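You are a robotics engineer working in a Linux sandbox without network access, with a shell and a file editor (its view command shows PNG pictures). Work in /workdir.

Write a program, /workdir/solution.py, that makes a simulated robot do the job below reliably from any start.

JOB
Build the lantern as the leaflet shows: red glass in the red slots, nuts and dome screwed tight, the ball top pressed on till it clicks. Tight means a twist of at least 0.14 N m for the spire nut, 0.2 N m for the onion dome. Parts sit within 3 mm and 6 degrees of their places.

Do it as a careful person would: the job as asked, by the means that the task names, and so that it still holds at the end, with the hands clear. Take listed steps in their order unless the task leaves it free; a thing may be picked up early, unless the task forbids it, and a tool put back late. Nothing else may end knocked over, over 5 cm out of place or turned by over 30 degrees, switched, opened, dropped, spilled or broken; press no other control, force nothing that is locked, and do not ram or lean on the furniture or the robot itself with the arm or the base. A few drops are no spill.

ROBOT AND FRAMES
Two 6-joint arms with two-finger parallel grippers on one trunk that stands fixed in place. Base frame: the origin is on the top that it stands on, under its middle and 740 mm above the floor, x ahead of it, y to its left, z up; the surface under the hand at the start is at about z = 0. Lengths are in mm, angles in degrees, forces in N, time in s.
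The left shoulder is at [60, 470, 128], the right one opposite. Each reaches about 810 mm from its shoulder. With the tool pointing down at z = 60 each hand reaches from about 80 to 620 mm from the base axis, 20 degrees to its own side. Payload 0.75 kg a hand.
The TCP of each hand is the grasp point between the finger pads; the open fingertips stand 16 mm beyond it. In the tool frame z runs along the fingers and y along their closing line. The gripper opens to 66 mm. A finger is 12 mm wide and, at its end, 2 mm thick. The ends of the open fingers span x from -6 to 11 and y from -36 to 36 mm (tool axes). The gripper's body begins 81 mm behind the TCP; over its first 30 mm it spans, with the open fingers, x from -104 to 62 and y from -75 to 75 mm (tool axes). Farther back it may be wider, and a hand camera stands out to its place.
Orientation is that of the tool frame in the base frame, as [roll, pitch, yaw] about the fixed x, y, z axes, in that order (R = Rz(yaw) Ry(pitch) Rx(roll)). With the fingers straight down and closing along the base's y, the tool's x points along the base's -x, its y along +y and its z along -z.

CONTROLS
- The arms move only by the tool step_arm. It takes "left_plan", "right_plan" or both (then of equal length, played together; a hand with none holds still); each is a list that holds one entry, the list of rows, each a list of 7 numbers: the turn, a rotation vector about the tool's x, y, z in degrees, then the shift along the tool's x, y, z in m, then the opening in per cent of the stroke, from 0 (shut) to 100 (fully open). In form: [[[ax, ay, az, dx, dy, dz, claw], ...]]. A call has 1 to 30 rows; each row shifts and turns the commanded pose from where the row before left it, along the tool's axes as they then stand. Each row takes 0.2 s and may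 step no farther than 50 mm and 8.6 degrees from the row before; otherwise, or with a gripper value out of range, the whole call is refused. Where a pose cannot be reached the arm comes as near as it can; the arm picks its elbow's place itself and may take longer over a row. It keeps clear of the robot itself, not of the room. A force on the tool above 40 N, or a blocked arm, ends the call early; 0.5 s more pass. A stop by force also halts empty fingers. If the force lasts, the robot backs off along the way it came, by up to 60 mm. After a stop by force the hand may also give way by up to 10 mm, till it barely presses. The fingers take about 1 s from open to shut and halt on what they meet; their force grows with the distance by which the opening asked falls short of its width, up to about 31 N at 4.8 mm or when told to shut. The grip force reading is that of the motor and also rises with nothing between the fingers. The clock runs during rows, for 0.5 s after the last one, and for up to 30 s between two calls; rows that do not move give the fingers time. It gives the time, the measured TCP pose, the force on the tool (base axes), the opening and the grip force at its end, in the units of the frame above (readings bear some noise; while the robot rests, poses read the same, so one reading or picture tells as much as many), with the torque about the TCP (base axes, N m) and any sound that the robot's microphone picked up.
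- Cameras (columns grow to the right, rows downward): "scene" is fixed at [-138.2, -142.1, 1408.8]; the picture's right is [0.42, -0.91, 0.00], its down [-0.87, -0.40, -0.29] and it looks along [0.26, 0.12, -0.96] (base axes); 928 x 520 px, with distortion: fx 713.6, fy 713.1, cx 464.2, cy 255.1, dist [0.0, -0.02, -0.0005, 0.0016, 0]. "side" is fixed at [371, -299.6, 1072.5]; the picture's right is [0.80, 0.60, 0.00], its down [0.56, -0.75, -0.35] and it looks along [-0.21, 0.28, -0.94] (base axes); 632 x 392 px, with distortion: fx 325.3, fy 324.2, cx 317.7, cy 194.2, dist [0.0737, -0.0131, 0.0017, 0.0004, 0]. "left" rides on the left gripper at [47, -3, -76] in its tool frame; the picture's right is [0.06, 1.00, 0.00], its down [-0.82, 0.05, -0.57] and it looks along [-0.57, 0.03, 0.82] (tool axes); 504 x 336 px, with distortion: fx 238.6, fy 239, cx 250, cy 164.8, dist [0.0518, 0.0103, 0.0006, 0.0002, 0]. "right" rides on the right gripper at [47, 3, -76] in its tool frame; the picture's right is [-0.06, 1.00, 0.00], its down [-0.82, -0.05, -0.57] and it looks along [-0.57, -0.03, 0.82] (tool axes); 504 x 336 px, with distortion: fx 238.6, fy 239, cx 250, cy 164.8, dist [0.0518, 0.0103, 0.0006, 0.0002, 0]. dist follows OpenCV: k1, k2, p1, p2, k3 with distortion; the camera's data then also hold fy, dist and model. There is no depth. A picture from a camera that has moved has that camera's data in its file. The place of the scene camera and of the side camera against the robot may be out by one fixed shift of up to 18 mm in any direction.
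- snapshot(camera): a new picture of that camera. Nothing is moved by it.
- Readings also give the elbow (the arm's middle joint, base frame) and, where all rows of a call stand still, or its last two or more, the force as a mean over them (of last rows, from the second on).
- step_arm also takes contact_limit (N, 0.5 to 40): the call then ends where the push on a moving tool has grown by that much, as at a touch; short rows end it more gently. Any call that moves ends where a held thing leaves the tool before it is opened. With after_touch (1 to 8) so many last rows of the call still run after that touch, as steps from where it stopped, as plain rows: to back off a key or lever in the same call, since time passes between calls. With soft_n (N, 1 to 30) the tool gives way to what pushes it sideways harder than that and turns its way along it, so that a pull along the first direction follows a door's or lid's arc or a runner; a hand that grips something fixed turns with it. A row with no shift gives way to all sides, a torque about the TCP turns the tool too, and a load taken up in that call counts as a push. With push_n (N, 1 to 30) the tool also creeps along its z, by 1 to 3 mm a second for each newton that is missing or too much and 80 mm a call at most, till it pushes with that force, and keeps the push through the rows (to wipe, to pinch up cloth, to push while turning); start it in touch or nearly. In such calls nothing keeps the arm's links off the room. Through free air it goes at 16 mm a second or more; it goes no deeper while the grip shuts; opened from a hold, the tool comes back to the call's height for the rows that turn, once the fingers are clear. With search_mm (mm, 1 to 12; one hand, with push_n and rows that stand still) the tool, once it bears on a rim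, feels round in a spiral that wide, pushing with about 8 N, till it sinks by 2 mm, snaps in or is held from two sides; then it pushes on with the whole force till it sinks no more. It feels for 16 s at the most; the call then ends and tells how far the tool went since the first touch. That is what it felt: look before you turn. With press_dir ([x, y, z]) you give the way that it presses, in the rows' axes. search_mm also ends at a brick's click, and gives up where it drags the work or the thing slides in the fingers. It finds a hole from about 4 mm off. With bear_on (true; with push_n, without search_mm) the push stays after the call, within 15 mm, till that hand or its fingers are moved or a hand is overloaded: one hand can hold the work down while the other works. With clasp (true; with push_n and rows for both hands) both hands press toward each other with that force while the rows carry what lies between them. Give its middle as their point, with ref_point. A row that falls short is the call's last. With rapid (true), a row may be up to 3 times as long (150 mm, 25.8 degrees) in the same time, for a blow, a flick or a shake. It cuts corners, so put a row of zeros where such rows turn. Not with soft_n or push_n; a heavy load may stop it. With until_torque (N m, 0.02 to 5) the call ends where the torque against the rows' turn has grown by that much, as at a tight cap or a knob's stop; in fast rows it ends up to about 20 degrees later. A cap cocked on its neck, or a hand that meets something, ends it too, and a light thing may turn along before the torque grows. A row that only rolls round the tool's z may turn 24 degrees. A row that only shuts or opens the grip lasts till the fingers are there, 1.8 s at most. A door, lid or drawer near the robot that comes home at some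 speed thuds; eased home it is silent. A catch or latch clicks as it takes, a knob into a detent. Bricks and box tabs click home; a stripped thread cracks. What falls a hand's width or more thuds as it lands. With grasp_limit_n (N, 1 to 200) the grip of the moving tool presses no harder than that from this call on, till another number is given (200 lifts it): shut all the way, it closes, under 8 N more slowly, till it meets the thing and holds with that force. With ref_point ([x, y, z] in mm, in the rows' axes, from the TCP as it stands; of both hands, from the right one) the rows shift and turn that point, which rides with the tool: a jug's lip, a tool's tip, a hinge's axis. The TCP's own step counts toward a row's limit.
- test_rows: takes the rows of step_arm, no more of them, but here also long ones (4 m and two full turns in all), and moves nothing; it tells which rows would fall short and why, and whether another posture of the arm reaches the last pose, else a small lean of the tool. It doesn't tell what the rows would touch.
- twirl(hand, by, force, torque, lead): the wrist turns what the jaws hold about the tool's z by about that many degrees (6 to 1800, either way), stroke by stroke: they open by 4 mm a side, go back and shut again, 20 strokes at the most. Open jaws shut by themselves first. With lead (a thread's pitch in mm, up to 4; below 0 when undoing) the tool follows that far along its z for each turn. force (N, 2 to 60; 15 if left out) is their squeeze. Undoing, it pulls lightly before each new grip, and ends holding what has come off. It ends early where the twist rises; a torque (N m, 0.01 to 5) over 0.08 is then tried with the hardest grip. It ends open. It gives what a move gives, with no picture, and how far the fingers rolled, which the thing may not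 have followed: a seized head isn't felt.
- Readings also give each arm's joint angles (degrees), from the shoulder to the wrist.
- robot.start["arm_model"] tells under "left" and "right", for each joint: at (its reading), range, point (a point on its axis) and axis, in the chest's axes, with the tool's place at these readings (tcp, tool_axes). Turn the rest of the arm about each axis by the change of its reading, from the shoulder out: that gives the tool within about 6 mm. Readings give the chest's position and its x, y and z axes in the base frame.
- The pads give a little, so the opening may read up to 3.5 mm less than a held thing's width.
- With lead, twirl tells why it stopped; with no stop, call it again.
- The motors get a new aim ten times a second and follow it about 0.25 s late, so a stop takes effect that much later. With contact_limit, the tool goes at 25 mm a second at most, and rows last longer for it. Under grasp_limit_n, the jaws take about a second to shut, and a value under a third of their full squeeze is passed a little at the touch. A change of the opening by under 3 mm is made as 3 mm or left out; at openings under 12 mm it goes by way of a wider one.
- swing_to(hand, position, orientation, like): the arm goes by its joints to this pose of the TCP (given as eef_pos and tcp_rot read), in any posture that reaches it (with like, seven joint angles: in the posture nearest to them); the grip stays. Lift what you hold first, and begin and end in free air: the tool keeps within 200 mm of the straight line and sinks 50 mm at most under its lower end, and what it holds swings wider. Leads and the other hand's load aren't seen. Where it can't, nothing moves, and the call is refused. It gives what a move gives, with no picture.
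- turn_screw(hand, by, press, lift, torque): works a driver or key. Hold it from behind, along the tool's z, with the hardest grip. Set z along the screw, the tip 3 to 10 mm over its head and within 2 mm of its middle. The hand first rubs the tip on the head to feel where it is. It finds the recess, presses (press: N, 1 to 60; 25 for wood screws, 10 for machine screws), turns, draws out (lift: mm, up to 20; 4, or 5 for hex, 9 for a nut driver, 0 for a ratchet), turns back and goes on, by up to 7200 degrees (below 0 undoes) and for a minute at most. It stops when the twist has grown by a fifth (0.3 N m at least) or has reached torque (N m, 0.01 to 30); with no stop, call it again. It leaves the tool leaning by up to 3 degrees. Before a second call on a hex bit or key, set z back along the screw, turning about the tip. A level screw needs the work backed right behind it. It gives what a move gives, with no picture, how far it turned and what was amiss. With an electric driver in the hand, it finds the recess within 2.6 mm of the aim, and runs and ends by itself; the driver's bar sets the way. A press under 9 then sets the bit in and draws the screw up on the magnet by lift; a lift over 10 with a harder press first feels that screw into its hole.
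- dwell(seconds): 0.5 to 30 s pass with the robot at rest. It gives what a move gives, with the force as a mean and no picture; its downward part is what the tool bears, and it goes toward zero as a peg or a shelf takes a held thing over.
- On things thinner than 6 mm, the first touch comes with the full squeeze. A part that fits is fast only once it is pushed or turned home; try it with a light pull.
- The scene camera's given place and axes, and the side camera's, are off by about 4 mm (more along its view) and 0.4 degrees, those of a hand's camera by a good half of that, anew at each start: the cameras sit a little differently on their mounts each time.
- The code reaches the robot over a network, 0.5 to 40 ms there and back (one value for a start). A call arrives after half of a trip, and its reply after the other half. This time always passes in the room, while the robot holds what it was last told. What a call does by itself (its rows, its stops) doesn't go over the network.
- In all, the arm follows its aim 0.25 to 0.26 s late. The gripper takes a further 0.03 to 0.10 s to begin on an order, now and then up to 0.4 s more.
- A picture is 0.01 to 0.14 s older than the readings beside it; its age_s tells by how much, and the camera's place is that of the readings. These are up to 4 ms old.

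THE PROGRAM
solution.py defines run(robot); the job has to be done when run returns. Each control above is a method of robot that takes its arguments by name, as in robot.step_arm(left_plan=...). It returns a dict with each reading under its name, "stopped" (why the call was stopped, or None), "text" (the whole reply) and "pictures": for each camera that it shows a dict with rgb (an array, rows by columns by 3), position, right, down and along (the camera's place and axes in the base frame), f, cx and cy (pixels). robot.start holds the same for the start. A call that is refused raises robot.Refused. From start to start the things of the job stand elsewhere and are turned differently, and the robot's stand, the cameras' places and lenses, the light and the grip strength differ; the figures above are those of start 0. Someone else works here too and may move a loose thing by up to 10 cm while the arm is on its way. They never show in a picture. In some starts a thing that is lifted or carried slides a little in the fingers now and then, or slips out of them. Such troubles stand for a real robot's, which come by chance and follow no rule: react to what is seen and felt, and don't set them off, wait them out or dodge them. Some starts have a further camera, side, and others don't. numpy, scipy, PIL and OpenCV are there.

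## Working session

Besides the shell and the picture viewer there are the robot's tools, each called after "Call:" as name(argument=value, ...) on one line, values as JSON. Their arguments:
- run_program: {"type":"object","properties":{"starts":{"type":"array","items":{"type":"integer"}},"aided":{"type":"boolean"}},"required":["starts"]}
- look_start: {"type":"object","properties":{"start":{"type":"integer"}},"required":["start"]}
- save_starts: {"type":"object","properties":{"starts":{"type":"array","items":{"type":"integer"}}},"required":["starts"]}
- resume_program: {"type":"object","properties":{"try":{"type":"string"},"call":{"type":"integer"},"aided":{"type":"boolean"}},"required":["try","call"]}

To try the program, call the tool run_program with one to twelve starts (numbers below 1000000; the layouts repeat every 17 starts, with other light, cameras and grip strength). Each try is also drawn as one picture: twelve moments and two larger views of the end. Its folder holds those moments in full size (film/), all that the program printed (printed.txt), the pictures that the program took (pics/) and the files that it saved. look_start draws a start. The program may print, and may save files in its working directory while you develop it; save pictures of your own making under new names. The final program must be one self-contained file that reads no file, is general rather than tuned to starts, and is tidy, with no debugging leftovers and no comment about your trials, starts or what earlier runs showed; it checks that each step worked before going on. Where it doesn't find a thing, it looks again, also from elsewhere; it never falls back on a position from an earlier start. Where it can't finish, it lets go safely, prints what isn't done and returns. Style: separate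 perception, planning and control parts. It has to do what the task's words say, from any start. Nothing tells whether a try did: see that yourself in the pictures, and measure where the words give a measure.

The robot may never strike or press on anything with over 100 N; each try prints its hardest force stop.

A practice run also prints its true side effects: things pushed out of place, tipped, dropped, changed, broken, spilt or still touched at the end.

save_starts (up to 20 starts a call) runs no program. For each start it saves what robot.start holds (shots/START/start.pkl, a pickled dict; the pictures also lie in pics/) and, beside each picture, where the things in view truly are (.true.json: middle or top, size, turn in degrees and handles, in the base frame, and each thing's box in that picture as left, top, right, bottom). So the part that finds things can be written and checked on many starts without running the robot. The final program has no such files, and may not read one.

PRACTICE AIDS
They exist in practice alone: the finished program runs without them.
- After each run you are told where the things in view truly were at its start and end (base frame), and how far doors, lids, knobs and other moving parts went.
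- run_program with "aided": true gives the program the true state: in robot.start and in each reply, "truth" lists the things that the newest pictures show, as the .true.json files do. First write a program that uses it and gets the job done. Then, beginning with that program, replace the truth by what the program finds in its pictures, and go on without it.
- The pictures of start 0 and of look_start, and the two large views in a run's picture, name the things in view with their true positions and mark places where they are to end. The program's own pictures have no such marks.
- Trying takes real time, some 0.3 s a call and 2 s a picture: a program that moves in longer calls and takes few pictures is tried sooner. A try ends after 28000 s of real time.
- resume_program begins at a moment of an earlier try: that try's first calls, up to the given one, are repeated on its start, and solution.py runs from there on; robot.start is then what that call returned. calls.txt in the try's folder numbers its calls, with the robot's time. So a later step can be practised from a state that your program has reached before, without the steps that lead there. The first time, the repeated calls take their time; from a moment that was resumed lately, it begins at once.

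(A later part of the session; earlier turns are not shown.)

```bash
cd /workdir && cat src/b_parts.py src/e_search.py
```

```text
# ======================================================================================
# The kit and the gripper
# ======================================================================================

PLATE_TOP, SLOT_TOP, COLUMN_TOP, ROOF_TOP = 16.0, 26.0, 112.0, 116.0
LONG_ROD, SHORT_ROD = 125.6, 91.4
DRUM_TOP, DOME_SEAT, NECK_TOP = 20.4, 23.0, 29.4
SHOULDER, SPIKE_TOP = 47.8, 55.6
ROD_CIRCLE = 62.25
SLOT_CIRCLE = ROD_CIRCLE * np.cos(30 * RAD)
RACK_TOP, RACK_PITCH, PEG = 12.0, 50.0, 20.0
FULL_OPENING, FINGERTIP, PAD_MIDDLE = 66.0, 16.0, 3.0
OVER_SHORT_PARTS, OVER_LONG_PARTS = 62.0, 115.0


class Grip:
    """A way to take a part.

    height: where the pads cross its axis. width: its width there. beyond: how far the fingertips go past that point.
    yaws: the turns about its axis at which it can be taken. play: how much wider the fingers open for it.
    centred: whether it has to lie on the tool's axis, to be screwed, rather than in the middle of the pads.
    aside: how far beside its axis a flat part is taken.
    """

    def __init__(self, height, width, beyond, yaws=range(0, 360, 15), play=22.0, centred=False, aside=0.0):
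        self.height, self.width, self.beyond, self.yaws, self.centred, self.aside = height, width, beyond, yaws, centred, aside
        self.opening, self.release = min(width + play, FULL_OPENING), min(width + 12, FULL_OPENING)

    def pose(self, yaw=0.0, tilt=0.0):
        """The tool in the frame of the part; it tilts about the fingers' closing line."""
        middle = 0 if self.centred and tilt == 0 else PAD_MIDDLE
        return (planar(0, 0, yaw, self.height) @ pose((self.aside, 0, 0)) @ turn(1, 180 - tilt)
                @ pose((-middle, 0, self.beyond - FINGERTIP)))


class Kind:
    """A kind of thing.

    period: the turn about its axis after which it looks the same; 0 for a round thing.
    lying: the height of its axis when it lies on its side.
    spare_grips: grips at its top for where the usual one has no room.
    low_grips: for a long part, the grips that leave its top free for the other hand.
    """

    def __init__(self, name, solids, period=0, grip=None, lying=None, spare_grips=(), low_grips=()):
        self.name, self.shape, self.period, self.grip, self.lying = name, Shape(solids), period, grip, lying
        self.spare_grips, self.low_grips, self.is_long = spare_grips, low_grips, bool(low_grips)


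def rod_place(k, z=0.0):
    """The place of a rod on the base; the even ones are long."""
    return turn(2, 60 * k) @ pose((ROD_CIRCLE, 0, z))


def slot_place(k):
    return turn(2, 60 * k + 30) @ planar(SLOT_CIRCLE, 0, 90, PLATE_TOP)


def rack_place(k, yaw=0.0):
    return planar(RACK_PITCH * (k - 2.5), 0, yaw, RACK_TOP)


def slot_walls(T, gap):
    return [box((-20, 20), (side * gap, side * 4), (0, SLOT_TOP - PLATE_TOP), 0.6).moved(T) for side in (-1, 1)]


def base_solids():
    solids = [hexagon(85.6, (0, 8.5)), hexagon(80, (8.5, PLATE_TOP)),
              Lathe([(0, 16), (4.3, 16), (4.3, 21), (0, 21)], weight=0.2)]
    for k in range(6):
        top = SHORT_ROD if k % 2 else LONG_ROD
        solids.append(Lathe([(0, 16), (2.65, 16), (2.65, top - 0.7), (2, top), (0, top)]).moved(rod_place(k)))
        solids += slot_walls(slot_place(k), 2.4)
    return solids


def column_solid():
    half = [(3.1, 10), (3.1, 1.5), (4.4, 0), (8, 0), (8, 7.5), (6.2, 11.5), (6.2, 37.5), (8, 45)]
    return Lathe(half + [(r, COLUMN_TOP - PLATE_TOP - z) for r, z in half[::-1]])


def roof_solids():
    holes = [Lathe([(3.51, 3.99), (3.51, 4), (3.5, 4), (3.5, 0)]).moved(rod_place(k)) for k in (0, 2, 4)]
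    return [hexagon(80.2, (0, 4)), Lathe([(0, 4), (27.8, 4), (27.8, DRUM_TOP), (0, DRUM_TOP)]),
            Lathe([(25.3, DRUM_TOP), (25.3, NECK_TOP), (0, NECK_TOP)], weight=0),
            Lathe([(23.11, NECK_TOP - 0.01), (23.11, NECK_TOP), (23.1, NECK_TOP), (23.1, 0)])] + holes


BASE = Kind("base", base_solids(), 120)
LEAFLET = Kind("leaflet", [Block([(x, y, z) for x, z in ((-85, 0), (85, 0), (70, 270)) for y in (-210, 210)]),
                           box((-85, 110), (-212, 212), (0, 4))], 360)
COLUMN_RACK = Kind("column rack", [box((-150, 150), (-24.8, 24.8), (0, RACK_TOP))]
                   + [Lathe([(0, 0), (2.4, 0), (2.4, PEG), (0, PEG)], weight=0).moved(rack_place(k)) for k in range(6)], 180)
PANEL_RACK = Kind("panel rack", [box((-150, 150), (-35, 35), (0, RACK_TOP))]
                  + [wall for k in range(6) for wall in slot_walls(rack_place(k, 60), 2.9)], 180)
SOCKET = Kind("socket", [Lathe([(0, 0), (18, 0), (18, 2.8), (15.4, 7.6), (15.4, 27.5), (12.4, 27.5), (12.4, 12)])],
              grip=Grip(23, 30.6, 6))
CANDLE = Kind("candle", [Lathe([(0, 0), (10.9, 0), (10.9, 48), (0, 48)])], grip=Grip(39, 22, 7), lying=10.9)
COLUMN = Kind("column", [column_solid()], grip=Grip(91, 16, 7), lying=8, spare_grips=[Grip(91, 16, 7, play=10)],
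              low_grips=[Grip(height, 12.6, 6, play=play) for play in (20, 10) for height in (30, 19)])
PANEL = Kind("panel", [Block([(side * x, y, z) for side in (-1, 1) for y in (-1.2, 1.2)
                              for x, z in ((20.3, 0), (22.3, 2), (22.3, 92), (20.3, 94))])], 180, Grip(83, 2.4, 9, (0, 180)), 1.2,
             spare_grips=[Grip(83, 2.4, 9, (0, 180), 14, aside=aside) for aside in (0, -11, 11, -17, 17)],
             low_grips=[Grip(40, 2.4, -8, (0, 180))] + [Grip(height, 44.6, 5, (90, 270), play)
                                                        for play in (18, 8) for height in (44, 28, 12)])
ROOF = Kind("roof", roof_solids(), 120, Grip(13, 56.4, 7))
NUT = Kind("nut", [Lathe([(0, 0), (9.5, 0), (9.5, 12), (4.3, 15.6), (5.8, 17.6), (6.55, 20.4), (5.7, 23.3), (0.5, 27),
                          (0, 27)])], grip=Grip(8, 19, 5, centred=True), lying=9.5)
DOME = Kind("dome", [Lathe([(0, 0), (29.3, 0), (29.3, 8.6), (29.9, 14), (28.7, 20.1), (25.1, 27), (17.3, 34), (10.1, 40.8),
                            (7, SHOULDER), (2.1, SHOULDER), (2.1, SPIKE_TOP), (0, SPIKE_TOP)])],
            grip=Grip(12, 59, 8, centred=True))
BALL = Kind("ball", [Lathe([(0, 0), (6.8, 0)] + [(10 * np.cos(a * RAD), 12 + 10 * np.sin(a * RAD))
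                                                 for a in range(-45, 91, 15)])], grip=Grip(12, 20, 7))


BLADE = np.array([(x, y, FINGERTIP) for x in (-2, 8) for y in (0, 2)] + [(x, y, -50) for x in (-23, 20) for y in (3, 36)])


def finger_solids(side):
    """One finger with the gripper shut, in the tool frame."""
    return [Block(BLADE * (1, side, 1)), box((-23, 32), (2 * side, 30 * side), (-81, -52), 0)]


FINGERS = {side: Shape(finger_solids(side)) for side in (-1, 1)}
HAND_BODY = Shape([box((-25, 35), (-75, 75), (-111, -81)), box((30, 63), (-22, 22), (-111, -70)),
                   box((-109, -25), (-23, 23), (-130, -94)), box((-40, 45), (-38, 38), (-220, -104))])
POLE = Shape([Lathe([(0, 0), (54, 0), (54, 50), (32, 70), (32, 600), (0, 600)])])
ARM_FOOT = Shape([Lathe([(0, 0), (108, 0), (108, 22), (70, 24), (70, 170), (0, 170)])])

# ======================================================================================
# Perception: searching the table, and telling colours and holes
# ======================================================================================

TABLE_AREA = np.array([(-20.0, -560.0), (780.0, 550.0)])


def is_big(shape):
    return shape.radius > 80


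def resting_poses(kind):
    """The ways in which a thing can rest on the table: its pose over the origin, and the yaws that differ."""
    step = np.clip(400 / kind.shape.radius, 2, 15)
    yaws = np.arange(-20, 21, 2) if kind is LEAFLET else np.arange(0, kind.period or 1, step)
    poses = [(np.eye(4), yaws)]
    if kind.lying:
        lying = pose((0, 0, kind.lying)) @ turn(1, 90) @ turn(2, 90 * (kind is PANEL)) @ pose(-kind.shape.centre)
        poses.append((lying, np.arange(0, 360, 15)))
    return poses


class Survey:
    """Maps of where some views show something other than the table and the things known on it."""

    def __init__(self, world, views, area, cell):
        self.cell, self.layers = cell, {}
        self.grid = np.dstack(np.meshgrid(*[np.arange(low, high, cell) for low, high in np.transpose(area)]))
        self.sources = []
        for view in views:
            picture = view.picture
            pixels = np.dstack(np.meshgrid(np.arange(1, picture.width, 3), np.arange(1, picture.height, 3)))
            hidden = covered(world.in_view(view), picture.rays(pixels), 2000, -2).reshape(pixels.shape[:2])
            hidden = cv2.resize(hidden.astype(np.float32), (picture.width, picture.height)) > 0.2
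            seen = ~hidden & ~picture.robot
            self.sources.append((picture, inverse(world.pose(view.hand.camera, view)),
                                 (255 * np.dstack([(1 - picture.table) * seen, seen])).astype(np.uint8)))

    def layer(self, z):
        """How occupied the cells look at this height, and how surely some view shows each of them free."""
        if z not in self.layers:
            points = np.c_[self.grid.reshape(-1, 2), np.full(self.grid[..., 0].size, z)]
            total, free = np.zeros(self.grid.shape, np.float32), np.zeros(self.grid.shape[:2], np.float32)
            for picture, back, evidence in self.sources:
                local = carry(back, points)
                pixels = np.where(local[:, 2:] > 30, np.clip(picture.project(local), -9, 2000), -9)
                found = sample(evidence, pixels.reshape(self.grid.shape)) / np.float32(255)
                total += found
                free = np.maximum(free, found[..., 1] - found[..., 0])
            self.layers[z] = total[..., 0] / np.maximum(total[..., 1], 1) * (1 - free / 2), np.where(total[..., 1] < 0.5, 0.6, free)
        return self.layers[z]

    def search(self, shape, rest, yaws):
        """For each cell, the best score of the shape resting there, and the yaw that gives it."""
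        cloud = carry(rest, shape.cloud)
        slack = 7 if is_big(shape) else 3
        half = int((np.linalg.norm(cloud[:, :2], axis=1).max() + slack + 9) / self.cell) + 1
        flat = np.dstack(np.meshgrid(*[np.arange(-half, half + 1) * self.cell] * 2))
        heights = [3.0] if is_big(shape) else [float(round(share * cloud[:, 2].max())) for share in (0.1, 0.35, 0.6, 0.85)]
        sections = [shape.contains(carry(inverse(rest), np.c_[flat.reshape(-1, 2), np.full(flat[..., 0].size, z)]))
                    .reshape(flat.shape[:2]).astype(np.float32) for z in heights]
        gap = cv2.distanceTransform((sum(sections) == 0).astype(np.uint8), cv2.DIST_L2, 5) * self.cell
        ring = ((gap > slack) & (gap < slack + 8)).astype(np.float32)
        weights = np.sqrt([section.sum() for section in sections])

        def response(image, template, yaw):
            turned = cv2.warpAffine(template, cv2.getRotationMatrix2D((half, half), -float(yaw), 1), template.shape)
            return cv2.filter2D(image.astype(np.float32), -1, turned / turned.sum(), borderType=cv2.BORDER_CONSTANT)

        scores = np.array([sum(w * response(self.layer(z)[0], section, yaw) for z, section, w in zip(heights, sections, weights) if w)
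                           * response(self.layer(heights[0])[1], ring, yaw) for yaw in yaws]) / weights.sum()
        return scores.max(axis=0), yaws[scores.argmax(axis=0)]

    def candidates(self, kind, shape, count=1, around=None):
        """The best places for a thing, as pairs of score and pose, for each way of resting."""
        found = []
        for rest, yaws in resting_poses(kind):
            scores, best_yaws = self.search(shape, rest, yaws)
            if around is not None:
                scores *= np.linalg.norm(self.grid - around[:2], axis=2) < 25
            for _ in range(count):
                cell = np.unravel_index(scores.argmax(), scores.shape)
                found.append((scores[cell], planar(*self.grid[cell], best_yaws[cell]) @ rest))
                scores[np.linalg.norm(self.grid - self.grid[cell], axis=2) < 0.8 * shape.radius + 10] = 0
        return sorted(found, key=lambda pair: -pair[0])

    def patches(self):
        """The middles of the small occupied patches, each with a score for how well it stands alone."""
        occupied, free = self.layer(8.0)
        mask = cv2.morphologyEx((occupied > 0.5).astype(np.uint8), cv2.MORPH_OPEN, np.ones((3, 3)))
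        count, labels = cv2.connectedComponents(mask)
        found = []
        for patch in (labels == k for k in range(1, count)):
            size = patch.sum() * self.cell ** 2
            if 70 < size < 9000:
                gap = cv2.distanceTransform((~patch).astype(np.uint8), cv2.DIST_L2, 5) * self.cell
                alone = np.where(mask, 0, free)[(gap > 3) & (gap < 12)].mean()
                found.append((occupied[patch].mean() * alone * min(size / 150, 1), np.r_[self.grid[patch].mean(axis=0), 10]))
        return found


class Hunt:
    """A search for a long part that may lie or lean anyhow, by what some views show beside the known things.

    The part counts as a ribbon along its axis: a panel's is flat, a column's faces the camera.
    A guess is a row of its middle, its axis and its direction across.
    """

    INSIDE = np.array(list(itertools.product(np.linspace(-0.9, 0.9, 7), (-0.7, 0, 0.7))))
    SIDES = np.array([[(u, side) for u in np.linspace(-0.9, 0.9, 7)] for side in (-1, 1)])
    ENDS = np.array([[(end, v) for v in (-0.7, 0, 0.7)] for end in (-1, 1)])

    def __init__(self, world, views, kind, area):
        self.kind, self.area, self.rng = kind, np.array(area), np.random.default_rng(0)
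        self.half = np.array([kind.shape.centre[2], kind.shape.high[0] if kind is PANEL else 6.5])
        self.survey, self.sources = Survey(world, views, area, 4), []
        self.solids = [(shape, inverse(T)) for shape, T in world.solids()]
        table = on_the_table(world, TABLE_AREA)
        for view, (picture, back, evidence) in zip(views, self.survey.sources):
            eye = inverse(back)[:3, 3]
            rays = picture.rays(np.dstack(np.meshgrid(np.arange(picture.width), np.arange(picture.height)))) @ back[:3, :3]
            ground = eye[:2] + rays[:, :2] * eye[2] / np.maximum(-rays[:, 2:], 1e-3)
            on_table = np.all((ground > table[0]) & (ground < table[1]), axis=1).reshape(evidence.shape[:2])
            stuff = ((2.0 * evidence[..., 0] - evidence[..., 1]) * on_table / 255).astype(np.float32)
            self.sources.append((picture, back, eye, stuff, self.new_edges(picture, world.in_view(view))))

    @staticmethod
    def new_edges(picture, known):
        """The picture's edge map without the edges of the known shapes, for several blurs."""
        mask = np.zeros((picture.height, picture.width), np.float32)
        for k, (shape, T) in enumerate(known):
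            x, y = Outline(picture, shape, T, known[:k] + known[k + 1:], 2.0).pixels.round().astype(int).T
            mask[y, x] = 1
        edges = picture.edge_map()[..., :2] * (1 - cv2.dilate(mask, np.ones((5, 5))))[..., None]
        return {blur: cv2.GaussianBlur(edges, (0, 0), blur) * np.float32(np.hypot(1, blur)) for blur in (1.0, 2.0, 4.0)}

    def is_inside(self, guesses):
        """Which of the guesses have their axis run through a known solid."""
        points = (guesses[:, :1] + np.linspace(-0.8, 0.8, 5)[:, None] * self.half[0] * guesses[:, 1:2]).reshape(-1, 3)
        inside = np.zeros(len(points), bool)
        for shape, back in self.solids:
            local = carry(back, points)
            near = np.all((local > shape.low) & (local < shape.high), axis=1)
            inside[near] |= shape.contains(local[near])
        return inside.reshape(len(guesses), -1).sum(axis=1) > 1

    def scores(self, guesses, blur):
        """The area, in mm^2, of unexplained stuff less that of bare table under each guess, and a bonus for its edges."""
        total = np.zeros(len(guesses))
        for picture, back, eye, stuff, edges in self.sources:
            sight = unit(guesses[:, 0] - eye)
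            spans = guesses[:, 1:] * self.half[:, None]
            if self.kind is COLUMN:
                spans[:, 1] = self.half[1] * unit(np.cross(guesses[:, 1], sight))

            def pixels(points):
                local = carry(back, guesses[:, :1] + points.reshape(-1, 2) @ spans).reshape(-1, 3)
                return np.clip(picture.project(local), -9, 2000).reshape(len(guesses), -1, 2)

            area = 4 * np.abs(np.sum(np.cross(spans[:, 0], spans[:, 1]) * sight, axis=1))
            total += area * sample(stuff, pixels(self.INSIDE)).mean(axis=1)
            for lines, span in ((self.SIDES, spans[:, 0]), (self.ENDS, spans[:, 1])):
                at = pixels(lines)
                found = sample(edges[blur], at).reshape(len(guesses), 2, -1, 2).mean(axis=2)
                tx, ty = np.moveaxis(unit(np.diff(at.reshape(len(guesses), 2, -1, 2)[:, :, [0, -1]], axis=2)[:, :, 0]), 2, 0)
                support = found[..., 0] * (ty * ty - tx * tx) - found[..., 1] * 2 * tx * ty
                total += 10 * np.linalg.norm(np.cross(span, sight), axis=1) * (support - 0.15).sum(axis=1)
        return np.where(self.is_inside(guesses), np.minimum(total, 0), total)

    def rested(self, guesses):
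        """The guesses with true axes, raised out of the table."""
        axes = unit(guesses[:, 1])
        across = unit(np.cross(np.cross(axes, guesses[:, 2]), axes))
        drop = np.abs(np.c_[axes[:, 2], across[:, 2] if self.kind is PANEL else np.hypot(*axes[:, :2].T)]) @ self.half
        return np.stack([np.c_[guesses[:, 0, :2], np.maximum(guesses[:, 0, 2], drop + 1.2)], axes, across], axis=1)

    def first_guesses(self, count):
        """Guesses through the cells that look occupied; half of them lie nearly flat."""
        heights, cells = np.array([3.0, 15, 30, 55, 80]), self.survey.grid.reshape(-1, 2)
        weights = np.concatenate([self.survey.layer(z)[0].ravel() for z in heights]).astype(float) ** 3 + 1e-3
        layer, cell = np.divmod(self.rng.choice(len(weights), count, p=weights / weights.sum()), len(cells))
        directions = self.rng.standard_normal((count, 2, 3))
        directions[::2, :, 2] *= 0.15
        guesses = self.rested(np.concatenate([np.c_[cells[cell], heights[layer]][:, None], directions], axis=1))
        guesses[:, 0] += np.einsum("ij,ijk->ik", self.rng.uniform(-1, 1, (count, 2)) * self.half, guesses[:, 1:])
        return self.rested(guesses)

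    def candidates(self):
        """Pairs of score and pose, the best first. Each of the better guesses is bred on by itself."""
        if not self.sources:
            return []
        guesses = self.first_guesses(20000)
        guesses = guesses[np.argsort(-self.scores(guesses, 4.0))[:96]]
        for step, blur, keep in ((9, 4.0, 96), (7, 4.0, 64), (6, 4.0, 48), (4, 2.0, 32), (3, 2.0, 32), (3, 2.0, 24),
                                 (2, 2.0, 16), (2, 1.0, 16), (1.4, 1.0, 12), (1, 1.0, 12), (0.7, 1.0, 12), (0.5, 1.0, 12)):
            brood = np.repeat(guesses[:keep, None], 4000 // keep, axis=1)
            brood[:, 1:] += step * self.rng.standard_normal(brood[:, 1:].shape) / np.r_[1.5, self.half][:, None]
            brood = self.rested(brood.reshape(-1, 3, 3))
            scores = self.scores(brood, blur).reshape(keep, -1)
            order = np.argsort(-scores.max(axis=1))
            guesses = brood.reshape(keep, -1, 3, 3)[order, scores.argmax(axis=1)[order]]
        found = []
        for score, (middle, axis, across) in zip(np.sort(-scores.max(axis=1)), guesses):
            across = across if self.kind is PANEL else unit(np.cross(np.cross(axis, (0, 1e-6, 1)), axis))
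            axis = axis if axis[2] > 0 else -axis
            T = pose(middle - self.half[0] * axis, np.array([across, np.cross(axis, across), axis]).T)
            if all(np.linalg.norm(middle - other[1]) > 6 or abs(axis @ other[2][:3, 2]) < 0.98 for other in found):
                found.append((-score / len(self.sources), middle, T))
        return [(score, T) for score, _, T in found]


def laid_flat(kind, T):
    """The pose of a long part that lies flat on the table, if T is near to one; else None."""
    spans = itertools.product((-22, 22) if kind is PANEL else (0,), (0,), (0, kind.shape.high[2]))
    if carry(T, list(spans))[:, 2].max() > kind.lying + 5:
        return None
    x, y, _ = carry(T, kind.shape.centre)
    return planar(x, y, heading(T[:, 2])) @ resting_poses(kind)[1][0]


def table_edges(world, views):
    """How far the table top reaches ahead and to the right, where walls may stand, and to the left."""
    survey = Survey(world, views, ((150, -760), (860, 700)), 4)
    xs, ys = survey.grid[0, :, 0], survey.grid[:, 0, 1]
    free = survey.layer(0.0)[1] > 0.8
    along = xs[free[(ys > -500) & (ys < -250)].mean(axis=0) > 0.3]
    across = ys[free[:, (xs > 250) & (xs < 600)].mean(axis=1) > 0.3]
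    return along.max(initial=world.far_wall), across.min(initial=world.right_wall), across.max(initial=world.left_edge)


def on_the_table(world, area):
    return np.clip(area, (TABLE_AREA[0, 0], world.right_wall + 15), (world.far_wall - 15, world.left_edge - 15))


def overlap(world, view, shape, T, without=()):
    """How well a shape's silhouette at T agrees with what isn't table in a view, from 0 to 1; None if it's hidden."""
    picture, local = view.picture, inverse(world.pose(view.hand.camera, view)) @ T
    points = carry(local, shape.cloud)
    pixels = picture.project(points[points[:, 2] > 30])
    pixels = pixels[picture.inside(pixels)]
    if len(pixels) < 0.4 * len(points):
        return None
    halo = 8 * picture.focal[0] / np.linalg.norm(carry(local, shape.centre))
    step = max(1.0, np.ptp(pixels, axis=0).max() / 110)
    window = np.dstack(np.meshgrid(*[np.arange(low - halo, high + halo, step)
                                     for low, high in zip(pixels.min(axis=0), pixels.max(axis=0))]))
    rays, size = picture.rays(window), window.shape[:2]
    body = covered([(shape, local)], rays, 2000).reshape(size)
    seen = picture.inside(window, 0) & ~covered(world.in_view(view, without), rays, 2000, -2).reshape(size)
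    if np.sum(body & seen) < 0.4 * body.sum() + 10:
        return None
    near = cv2.distanceTransform((~body).astype(np.uint8), cv2.DIST_L2, 5) * step < halo
    best = 0.0
    for shift in itertools.product((-1.2, 0, 1.2), repeat=2):
        stuff = (1 - sample(picture.table, window + np.multiply(shift, step))) * seen
        best = max(best, np.sum(stuff * body) / (np.sum(body & seen) + np.sum(stuff * (near & ~body))))
    return best


def likeness(world, views, kind, T):
    """How well a thing, fitted near T, explains the views: its overlap plus the match of its edges; and its pose."""
    trial, scores = world.copy(), []
    thing = trial.add(kind)
    trial.put(thing, None, T, level_spread(T, 2, 10))
    for view in views:
        fit = trial.fit(view, thing)
        if fit:
            trial.absorb(view, thing, fit)
        share = overlap(trial, view, kind.shape, trial.pose(thing), [thing])
        scores += [] if share is None else [share + (fit.match if fit else 0)]
    return np.mean(scores or 0), trial.pose(thing)


def redness(world, views, thing, points):
    """The mean redness of those points of a thing that the views show."""
    values = [np.zeros(1)]
    for view in views:
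        local = carry(world.relative(thing, view.hand.camera, view), points)
        pixels = view.picture.project(local)
        seen = (local[:, 2] > 30) & view.picture.inside(pixels) & ~covered(world.in_view(view, [thing]), local, 0.98)
        values.append(sample(view.picture.colours()[1], np.clip(pixels, -9, 2000)[None])[0][seen])
    return np.concatenate(values).mean()


def red_slots(world, views, base):
    """The three red slots: those of odd or those of even number."""
    walls = list(itertools.product(np.arange(-15, 16, 5), (-3, 3), (6, 10)))
    even, odd = [redness(world, views, base, np.vstack([carry(slot_place(k), walls) for k in range(first, 6, 2)]))
                 for first in (0, 1)]
    trace("slots", even, odd)
    return [0, 2, 4] if even > odd else [1, 3, 5]


def red_panels(world, views, panels):
    """The three reddest panels."""
    face = list(itertools.product(np.arange(-10, 11, 5), (0,), np.arange(30, 76, 5)))
    trace("panels", np.array([redness(world, views, panel, face) for panel in panels]))
    return sorted(panels, key=lambda panel: -redness(world, views, panel, face))[:3]


def sixth_turn_gain(world, views, thing):
    """How much better the base or the roof matches the views when it is turned by a sixth of a turn."""
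    gain, tight = 0.0, np.diag([0.5, 0.5, 0.5, 0.2, 0.2, 0.3]) ** 2
    for view in views:
        T, others = world.relative(thing, view.hand.camera, view), world.in_view(view, [thing])
        fits = [refine(view.picture, thing.kind.shape, T @ turn(2, angle), tight, others, np.zeros(6)) for angle in (0, 60)]
        gain += fits[1].match - fits[0].match if all(fits) else 0
    return gain
```

```bash
cd /workdir && cat src/d_world.py src/j_fastening.py
```

```text
# ======================================================================================
# Perception: the estimate of the arms' errors and of where the things are
# ======================================================================================

class Kinematics:
    """One arm. Its joints: heading, upper arm and forearm from upright, forearm roll, wrist bend, hand roll."""

    def __init__(self, start, side):
        model = start["arm_model"][side]
        shoulder, elbow, wrist = np.array(model["point"], float)[[1, 3, 5]]
        self.shoulder = shoulder + start["chest position"]
        self.upper, self.fore = np.linalg.norm(elbow - shoulder), np.linalg.norm(wrist - elbow)
        self.hand = np.linalg.norm(model["tcp"] - wrist)

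    def frames(self, q):
        """The poses of the elbow, the wrist and the tool."""
        elbow = pose(self.shoulder) @ turn(2, q[0]) @ turn(1, q[1]) @ pose((0, 0, self.upper)) @ turn(1, q[2])
        wrist = elbow @ pose((0, 0, self.fore)) @ turn(2, q[3]) @ turn(1, q[4])
        return elbow, wrist, wrist @ turn(2, q[5]) @ pose((0, 0, self.hand))

    def elbow_back(self, q):
        """The corner of the upper arm, which stands out behind the elbow."""
        return carry(pose(self.shoulder) @ turn(2, q[0]) @ turn(1, q[1]), (-59, 0, self.upper - 12))

    def forward(self, q):
        return self.frames(q)[2]

    def joints(self, T):
        """The joints for a tool pose, elbow up; None where it is out of reach."""
        d = T[:3, 3] - self.hand * T[:3, 2] - self.shoulder
        length, a, b = np.linalg.norm(d), self.upper, self.fore
        if not abs(a - b) + 1 < length < a + b:
            return None
        slope = np.arctan2(np.hypot(d[0], d[1]), d[2]) / RAD
        upper = slope - np.arccos((a * a + length ** 2 - b * b) / (2 * a * length)) / RAD
        fore = slope + np.arccos((b * b + length ** 2 - a * a) / (2 * b * length)) / RAD
        M = (turn(2, heading(d)) @ turn(1, fore))[:3, :3].T @ T[:3, :3]
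        return np.array([heading(d), upper, fore - upper, heading(M[:2, 2]),
                         np.arccos(np.clip(M[2, 2], -1, 1)) / RAD, heading((-M[2, 0], M[2, 1]))])

    @staticmethod
    def sag(q):
        """Numbers that grow with the weight on the shoulder, the elbow and the wrist."""
        upper, fore, hand = np.sin(np.cumsum(q[[1, 2, 4]]) * RAD)
        return np.array([0.7 * upper + 0.4 * fore + 0.1 * hand, 0.4 * fore + 0.1 * hand, 0.1 * hand])


class Thing:
    """A part, or a hand's camera. Its pose in its parent (a Thing, a Hand or None) is rest @ twist."""

    def __init__(self, kind, index):
        self.kind, self.index = kind, index
        self.parent, self.rest, self.place = None, np.eye(4), None
        self.lost, self.fitted, self.grip = kind is not None, False, kind and kind.grip


class Hand:
    """What is known of one hand: its readings, and where its errors lie in the state.

    The errors are the joints' offsets, their sag under weight, and what is left over in the present posture.
    """

    OFFSETS, SAGS, LEFT_OVER = (0.6, 0.8, 0.8, 1.2, 1.5, 3.0), (0.4, 0.5, 1.5), (0.04, 0.05, 0.05, 0.08, 0.08, 0.08)

    def __init__(self, start, side, index):
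        self.side, self.index = side, index
        self.kinematics = Kinematics(start, side)
        self.camera, self.lost, self.failed_grasps = None, False, []
        self.read(start)

    def read(self, reply):
        rotation = Rotation.from_euler("xyz", reply[self.side + "_tcp_rot"], degrees=True).as_matrix()
        self.reading = pose(reply[self.side + "_eef_pos"], rotation)
        self.q = self.kinematics.joints(self.reading)
        self.width = reply[self.side + "_gripper_width"]


class View:
    """A hand's picture, with the joints and the openings of both hands at the time."""

    def __init__(self, hands, hand, data):
        self.hand, self.picture = hand, Picture(data)
        self.widths, self.joints = {h: h.width for h in hands}, {h: h.q for h in hands}
        self.joints[hand] = hand.kinematics.joints(camera_pose(data) @ inverse(hand.camera.rest))


def camera_pose(data):
    return pose(data["position"], Rotation.from_matrix(np.array([data["right"], data["down"], data["along"]]).T).as_matrix())


class World:
    """A Kalman filter over the joints' errors, the cameras' mounts and the poses of the things."""

    VIEW_NOISE = np.array([0.2, 0.2, 0.3, 0.07, 0.07, 0.07])

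    def __init__(self, start):
        self.x, self.P = np.zeros(0), np.zeros((0, 0))
        self.things, self.hands = [], {}
        self.far_wall, self.right_wall, self.left_edge = 680.0, -570.0, 520.0
        for side in ("left", "right"):
            hand = self.hands[side] = Hand(start, side, self.grow(Hand.OFFSETS + Hand.SAGS + Hand.LEFT_OVER))
            axes = Rotation.from_matrix(np.array(start["arm_model"][side]["tool_axes"]).T).as_matrix()
            hand.camera = Thing(None, self.grow([1.6, 1.8, 3, 0.2, 0.2, 0.2]))
            hand.camera.parent = hand
            hand.camera.rest = inverse(pose(hand.reading[:3, 3], axes)) @ camera_pose(start["pictures"][side])
        self.fixtures = [(POLE, np.eye(4))] + [(ARM_FOOT, planar(*h.kinematics.shoulder[:2])) for h in self.hands.values()]

    def copy(self):
        """A world to try out further things in."""
        trial = copy.copy(self)
        trial.x, trial.P, trial.things = self.x.copy(), self.P.copy(), list(self.things)
        return trial

    def grow(self, sigmas):
        n = len(self.x)
        self.x = np.r_[self.x, np.zeros(len(sigmas))]
        self.P = np.pad(self.P, (0, len(sigmas)))
        self.P[n:, n:] = np.diag(np.square(sigmas))
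        return np.arange(n, len(self.x))

    def add(self, kind):
        """A thing whose place is not known yet."""
        self.things.append(Thing(kind, self.grow(np.zeros(6))))
        return self.things[-1]

    def present(self, without=()):
        """The things whose places are known."""
        return [t for t in self.things if t not in without and not any(node.lost for node in lineage(t))]

    def floor(self):
        """The height that empty hands keep while a long part may stand anywhere."""
        return OVER_LONG_PARTS if any(t.kind.is_long for t in set(self.things) - set(self.present())) else 0.0

    def children(self, parent):
        return [t for t in self.things if t.parent is parent and not t.lost]

    def assembly(self, thing):
        """The shape of a thing together with all that stands on it."""
        children = self.children(thing)
        if not children:
            return thing.kind.shape
        return Shape(thing.kind.shape.solids + [s.moved(t.rest) for t in children for s in t.kind.shape.solids])

    def put(self, thing, parent, rest, sigmas):
        """Gives a thing a new parent and pose in it, and forgets what was known of its old one."""
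        thing.parent, thing.rest, thing.place, thing.lost = parent, rest, None, False
        self.x[thing.index] = self.P[thing.index] = self.P[:, thing.index] = 0
        self.loosen(thing, sigmas)

    def reverse(self, thing):
        """Swaps the ends of a part that looks the same from both."""
        flip = pose(2 * thing.kind.shape.centre) @ turn(0, 180)
        thing.rest = thing.rest @ from_twist(self.x[thing.index]) @ flip
        self.x[thing.index] = 0
        self.P[thing.index] = adjoint(flip) @ self.P[thing.index]
        self.P[:, thing.index] = self.P[:, thing.index] @ adjoint(flip).T

    def change_posture(self, hand):
        """Forgets those errors of an arm that held only where it was."""
        index = hand.index[-6:]
        self.x[index] = self.P[index] = self.P[:, index] = 0
        self.P[index, index] = np.square(Hand.LEFT_OVER)

    def lose(self, thing):
        """Notes that a thing is no longer where it was; tells where that was."""
        T = self.pose(thing)
        self.put(thing, None, T, np.zeros(6))
        thing.lost = True
        return carry(T, thing.kind.shape.centre)

    def loosen(self, thing, sigmas):
        """Allows for a thing having moved by about this twist."""
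        sigmas = np.asarray(sigmas, float)
        self.P[np.ix_(thing.index, thing.index)] += np.diag(sigmas ** 2) if sigmas.ndim == 1 else sigmas

    def joint_errors(self, hand, q, x=None):
        errors = (self.x if x is None else x)[hand.index]
        sag = errors[6:9] * hand.kinematics.sag(q)
        return errors[:6] + (0, sag[0], sag[1], 0, sag[2], 0) + errors[9:]

    def pose(self, node, view=None, x=None):
        """The true pose of a thing or a tool, now or at the time of a view."""
        x = self.x if x is None else x
        if node is None:
            return np.eye(4)
        if isinstance(node, Hand):
            q = view.joints[node] if view else node.q
            return node.kinematics.forward(q + self.joint_errors(node, q, x))
        return self.pose(node.parent, view, x) @ node.rest @ from_twist(x[node.index])

    def relative(self, thing, frame, view=None, x=None):
        return inverse(self.pose(frame, view, x)) @ self.pose(thing, view, x)

    def slopes(self, thing, frame, view=None):
        """How a thing's pose in a frame twists with the state."""
        back = inverse(self.relative(thing, frame, view))
        H = np.zeros((6, len(self.x)))
        for node in lineage(thing) ^ lineage(frame):
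            for i in node.index:
                x = self.x.copy()
                x[i] += 0.01
                H[:, i] = to_twist(back @ self.relative(thing, frame, view, x)) / 0.01
        return H

    def solids(self, view=None, without=(), but=None):
        """Pairs of shape and pose for the robot's fixed parts, all things, and the hands but one."""
        pairs = self.fixtures + [(t.kind.shape, self.pose(t, view)) for t in self.present(without)]
        for hand in self.hands.values():
            if hand is not but:
                pairs += self.fingers(hand, view) + [(HAND_BODY, self.pose(hand, view))]
        return pairs

    def fingers(self, hand, view=None):
        width = view.widths[hand] if view else hand.width
        return [(shape, self.pose(hand, view) @ pose((0, side * width / 2, 0))) for side, shape in FINGERS.items()]

    def in_view(self, view, without=()):
        """Pairs of shape and pose in the camera, for all that a view may show."""
        back = inverse(self.pose(view.hand.camera, view))
        return [(shape, back @ T) for shape, T in self.fingers(view.hand, view) + self.solids(view, without, view.hand)]

    def shows(self, view, thing):
        """Whether a good part of a thing's edges should be seen in a view."""
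        T = self.relative(thing, view.hand.camera, view)
        return len(Outline(view.picture, thing.kind.shape, T, self.in_view(view, [thing])).local) > 80

    def fit(self, view, thing, spread=0.0):
        """Fits a thing to a view; spread is the covariance of a move that it may have made."""
        H = self.slopes(thing, view.hand.camera, view)
        covariance = H @ self.P @ H.T + np.diag(self.VIEW_NOISE ** 2) + spread
        return locate(view.picture, thing.kind.shape, self.relative(thing, view.hand.camera, view), covariance,
                      self.in_view(view, [thing]))

    def absorb(self, view, thing, fit):
        """Updates the state with a fit."""
        H = self.slopes(thing, view.hand.camera, view)
        noise = np.diag(self.VIEW_NOISE ** 2)
        prior = H @ self.P @ H.T + noise + 1e-4 * np.eye(6)
        stiffness = np.linalg.inv(prior)
        gain = self.P @ H.T @ stiffness
        self.x = self.x + gain @ to_twist(inverse(self.relative(thing, view.hand.camera, view)) @ fit.T)
        self.P = self.P - gain @ (prior - np.linalg.inv(stiffness + fit.information)) @ gain.T
        self.P = (self.P + self.P.T) / 2


def lineage(node):
    return set() if node is None else {node} | lineage(getattr(node, "parent", None))


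def level_spread(T, shift, yaw, height=0.3, lean=0.2):
    """The covariance of a thing at T that may lie elsewhere on a level surface."""
    R = np.kron(np.eye(2), T[:3, :3])
    return R.T @ np.diag(np.square([shift, shift, height, lean, lean, yaw])) @ R

# ======================================================================================
# Skills: fastening
# ======================================================================================

STROKE = 165.0


class Thread:
    """How a part is screwed on.

    stride: the turn between two checks of the twist near the seat. step: the turn between them when tightening.
    tight: the twist reading, in N m, that counts as tight, with a margin. plenty: the one at which tightening ends.
    aside: how far off the tool's axis the part is taken for tightening, as it creeps along the pads.
    """

    def __init__(self, stride, step, tight, plenty, aside):
        self.stride, self.step, self.tight, self.plenty, self.aside = stride, step, tight, plenty, aside


THREADS = {NUT: Thread(46, 8, 0.165, 0.24, 2.8), DOME: Thread(18, 4, 0.27, 0.33, 2.0)}


class Fastener:
    """Screws and presses parts home that sit at the start of their threads or pegs."""

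    def __init__(self, handler):
        self.handler, self.lookout, self.world = handler, handler.lookout, handler.world

    def measure(self, arm, part):
        """The height of a part over its seat."""
        view = arm.view()
        self.handler.observe_host(view, part.parent, [part])
        if not self.lookout.observe(view, part, np.diag([0.1, 0.1, 1.0, 0.1, 0.1, 0]) ** 2):
            raise Missing(part, "on the lantern")
        return (self.world.pose(part) - part.place.pose(self.world))[2, 3]

    def over(self, arm, part):
        """The upright tool pose that grips a part with the wrist turned as it is."""
        x, y, z = self.world.pose(part)[:3, 3]
        return planar(x, y, heading(-arm.tool[:, 0]), z) @ part.grip.pose()

    def regrip(self, arm, part, roll, aside=0.3):
        """Lets go, turns the wrist back and takes the part anew, with its axis this far off the tool's."""
        arm.release(part.grip)
        arm.roll(roll)
        height = self.measure(arm, part)
        arm.settle(self.over(arm, part) @ pose((-aside, 0, 0)), np.array([0, 0, 10.0]), [0.5], (1.0, 2.0, 3.0))
        arm.grip(0)
        self.handler.check_width(arm, part)
        trace("regrip", height, self.world.relative(part, arm.hand)[:3, 3])
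        return height

    def run_down(self, arm, stride):
        """One stroke; tells whether it ended at a rising twist."""
        twists = []
        for angle in np.arange(STROKE, arm.hand.q[5] + 5, -stride)[::-1]:
            arm.roll(angle)
            twists.append(arm.twist)
            if arm.twist > 0.12:
                break
        trace("run", np.array(twists), arm.hand.width)
        return max(twists, default=0) > 0.12

    def tighten(self, arm, thread):
        """Turns on in small steps, till the twist is plenty or the pads slip; tells the twist that was reached."""
        twists, axis = [], pose((thread.aside, 0, 0))
        arm.relax()
        arm.play(arm.led([arm.goal]))
        while len(twists) * thread.step < 64 and sum(twist > thread.plenty for twist in twists) < 2:
            arm.play([arm.command @ axis @ turn(2, thread.step) @ inverse(axis)])
            twists.append(arm.twist)
        trace("tighten", np.array(twists), arm.hand.width)
        return np.mean(sorted(twists)[-3:])

    def screw(self, arm, part):
        thread, tries = THREADS[part.kind], 0
        self.run_down(arm, thread.stride)
        for _ in range(16):
            height = self.regrip(arm, part, -STROKE)
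            if self.run_down(arm, 165 if part.kind is NUT and height > 1.5 else thread.stride):
                self.regrip(arm, part, -30.0, thread.aside)
                if self.tighten(arm, thread) > thread.tight:
                    return
                tries += 1
                if tries == 4:
                    break
        raise Failure(f"the {part.kind.name} doesn't get tight")

    @staticmethod
    def push_till_click(arm, forces):
        for force in [*forces, None]:
            if "snap" in arm.sounds or "click" in arm.sounds:
                return True
            if force:
                arm.push(force)
                trace("push", force, arm.sounds, arm.hand.width)
        return False

    def press(self, arm, part):
        """Presses the ball till it clicks: held at first, then with the fingertips on its top."""
        if self.push_till_click(arm, (13, 16)):
            return
        self.handler.let_go(arm, part)
        self.measure(arm, part)
        arm.grip(12.5)
        arm.settle(self.over(arm, part), np.array([0, 0, FINGERTIP]), (28, 22, 17.5), (0.8, 2.0, 3.0))
        clicked = self.push_till_click(arm, (16, 20, 25))
        arm.rise(10)
        if not clicked:
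            raise Failure(f"the {part.kind.name} doesn't click")

    def fasten(self, arm, part, move):
        self.lookout.use(arm)
        if not self.handler.holds(arm, part.grip):
            arm.travel(lifted(self.world.pose(part) @ move.hold, HOVER), part.grip.opening)
            self.regrip(arm, part, arm.hand.q[5])
        (self.press if part.kind is BALL else self.screw)(arm, part)
        self.handler.let_go(arm, part)
```

```bash
cd /workdir && ls runs | tail -15 && ls runs/025_start43 | head -20 && grep -nE "DONE|TROUBLE|FOUND|HUNTED|PRINT|^move|hunt|big" runs/025_start43/trace.txt | cut -c1-200 | head -90
```

```text
022_start23
023_start23
024_start23
025_start31
025_start32
025_start33
025_start34
025_start35
025_start36
025_start37
025_start38
025_start39
025_start40
025_start41
025_start43
calls.txt
f0005_base.jpg
f0007_base.jpg
f0009_base.jpg
f0009_column_rack.jpg
f0009_panel_rack.jpg
f0011_column_rack.jpg
f0013_panel_rack.jpg
f0017_base.jpg
f0019_column_rack.jpg
f0019_panel_rack.jpg
f0024_roof.jpg
f0026_roof.jpg
f0028_roof.jpg
f0036_roof.jpg
f0038_base.jpg
f0040_base.jpg
f0042_base.jpg
f0044_base.jpg
f0046_base.jpg
37:[70 116s] big panel rack 0.96 [304. 324.]
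42:[70 116s] big column rack 0.96 [200. 320.]
47:[70 116s] big roof 0.95 [ 264. -300.]
76:[101 199s] FOUND base False [204.72  40.27  63.06] 88.88 1.00
77:[101 199s] FOUND leaflet False [567.5   5.  135. ] 0.00 1.00
78:[101 199s] FOUND column rack False [200.71 321.47  16.08] 89.80 1.00
79:[101 199s] FOUND panel rack False [303.34 322.05  11.33] 95.50 1.00
80:[101 199s] FOUND roof False [ 266.2  -300.66   14.23] 102.25 1.00
81:[101 199s] FOUND socket False [  55.67 -215.47   13.98] 1.12 1.00
82:[101 199s] FOUND candle False [ 383.2  -121.4    23.69] -0.85 1.00
83:[101 199s] FOUND dome False [ 467.56 -337.78   28.67] -0.78 1.00
84:[101 199s] FOUND ball False [ 285.04 -104.6    10.88] 0.09 1.00
85:[101 199s] FOUND nut False [ 159.47 -120.79    9.16] 7.44 0.00
86:[101 199s] FOUND nut False [335.22 -85.73   9.2 ] -156.73 0.00
87:[101 199s] FOUND nut False [356.31  86.42   9.2 ] -25.93 0.00
117:[126 240s] DONE 1 socket [205.01  40.35  31.37] TRUE candle socket [210.0, 39.0, 30.0] yaw -156.0 tilt 0 z [16.0, 44.0]
148:[154 269s] DONE 2 candle [205.35  39.61  51.42] TRUE short candle [210.0, 38.0, 57.0] yaw 47.0 tilt 0 z [28.0, 85.0]
152:[157 287s] PRINT Trouble: the nut is not where it was.
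153:[157 287s] TROUBLE the nut is not where it was [356.36  86.43   9.2 ] ['take', 'observe_loose'] 
242:[244 399s] DONE 3 column [203.42 -22.46  62.4 ] TRUE lantern column [208.0, -24.0, 64.0] yaw -106.0 tilt 0 z [16.0, 112.0]
275:[272 428s] DONE 4 column [258.44   8.23  63.18] TRUE lantern column [263.0, 6.0, 64.0] yaw -92.0 tilt 0 z [16.0, 112.0]
305:[297 457s] DONE 5 column [150.75   9.76  61.39] TRUE lantern column [155.0, 8.0, 64.0] yaw -122.0 tilt 0 z [16.0, 112.0]
333:[320 483s] DONE 6 column [258.87  70.23  61.88] TRUE lantern column [263.0, 69.0, 64.0] yaw -106.0 tilt 0 z [16.0, 112.0]
361:[343 509s] DONE 7 column [151.68  71.84  63.02] TRUE lantern column [156.0, 70.0, 64.0] yaw -137.0 tilt 0 z [16.0, 112.0]
395:[372 542s] DONE 8 column [205.63 101.83  63.06] TRUE lantern column [210.0, 100.0, 64.0] yaw -91.0 tilt 0 z [16.0, 112.0]
429:[399 569s] DONE 9 panel [176.19  -4.98  62.61] TRUE red glass panel [180.0, -7.0, 63.0] yaw -31.0 tilt 0 z [16.0, 110.0]
464:[427 596s] DONE 10 panel [258.54  39.87  64.15] TRUE pierced brass panel [263.0, 36.0, 63.0] yaw -91.0 tilt 0 z [16.0, 110.0]
496:[452 624s] DONE 11 panel [179.12  87.85  62.61] TRUE pierced brass panel [183.0, 86.0, 63.0] yaw -151.0 tilt 0 z [16.0, 110.0]
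534:[483 657s] DONE 12 panel [230.77  -4.34  62.15] TRUE pierced brass panel [236.0, -7.0, 63.0] yaw -151.0 tilt 2 z [16.0, 110.0]
539:[485 662s] PRINT Trouble: the panel is not where it was.
540:[485 662s] TROUBLE the panel is not where it was [296.17 380.56  59.65] ['take', 'observe_loose'] TRUE red glass panel [299.0, 190.0, 69.0] yaw -29.0 tilt 8 z [22.0, 115.0]
548:[496 675s] big panel rack 0.75 [302.7  209.13]
559:[506 690s] hunt panel 288.39 [279.29 314.66  16.34] [-0.07 -0.98  0.16]
563:[512 704s] HUNTED panel 630.20 match 0.60 shares [None, None, None] [285.48 279.76  13.74] tilt 87.23 head -89.05 TRUE red glass panel [299.0, 190.0, 69.0] yaw -29.0 tilt 8 z [22.0, 115.0]
564:[512 704s] PRINT no arm can bring this panel to that place
575:[520 728s] PRINT Trouble: the panel is not between the left fingers.
576:[520 728s] TROUBLE the panel is not between the left fingers [294.81 333.35  59.63] ['take'] TRUE red glass panel [299.0, 190.0, 69.0] yaw -29.0 tilt 8 z [22.0, 115.0]
587:[536 748s] hunt panel 470.69 [259.7  219.65  89.45] [ 0.93 -0.18  0.32]
591:[542 764s] HUNTED panel 2172.82 match 0.59 shares [0.84, 0.87, 0.89] [245.64 179.91  21.3 ] tilt 80.31 head 146.43 TRUE red glass panel [250.0, 180.0, 27.0] yaw 60.0 tilt 88 z [22.0, 31.0]
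617:[567 797s] PRINT The right arm stopped: stopped in row 1 (left hand): the held thing left the tool; the commanded pose is now the measured one
657:[603 839s] DONE 13 panel [149.06  41.65  62.65] TRUE red glass panel [154.0, 40.0, 63.0] yaw 89.0 tilt 2 z [16.0, 110.0]
659:[603 839s] PRINT no arm can bring this panel to that place
660:[603 839s] PRINT Stopped: no panel can be brought to its place.
661:[605 863s] PRINT Not fitted: panel, roof, dome, ball, nut, nut, nut
```

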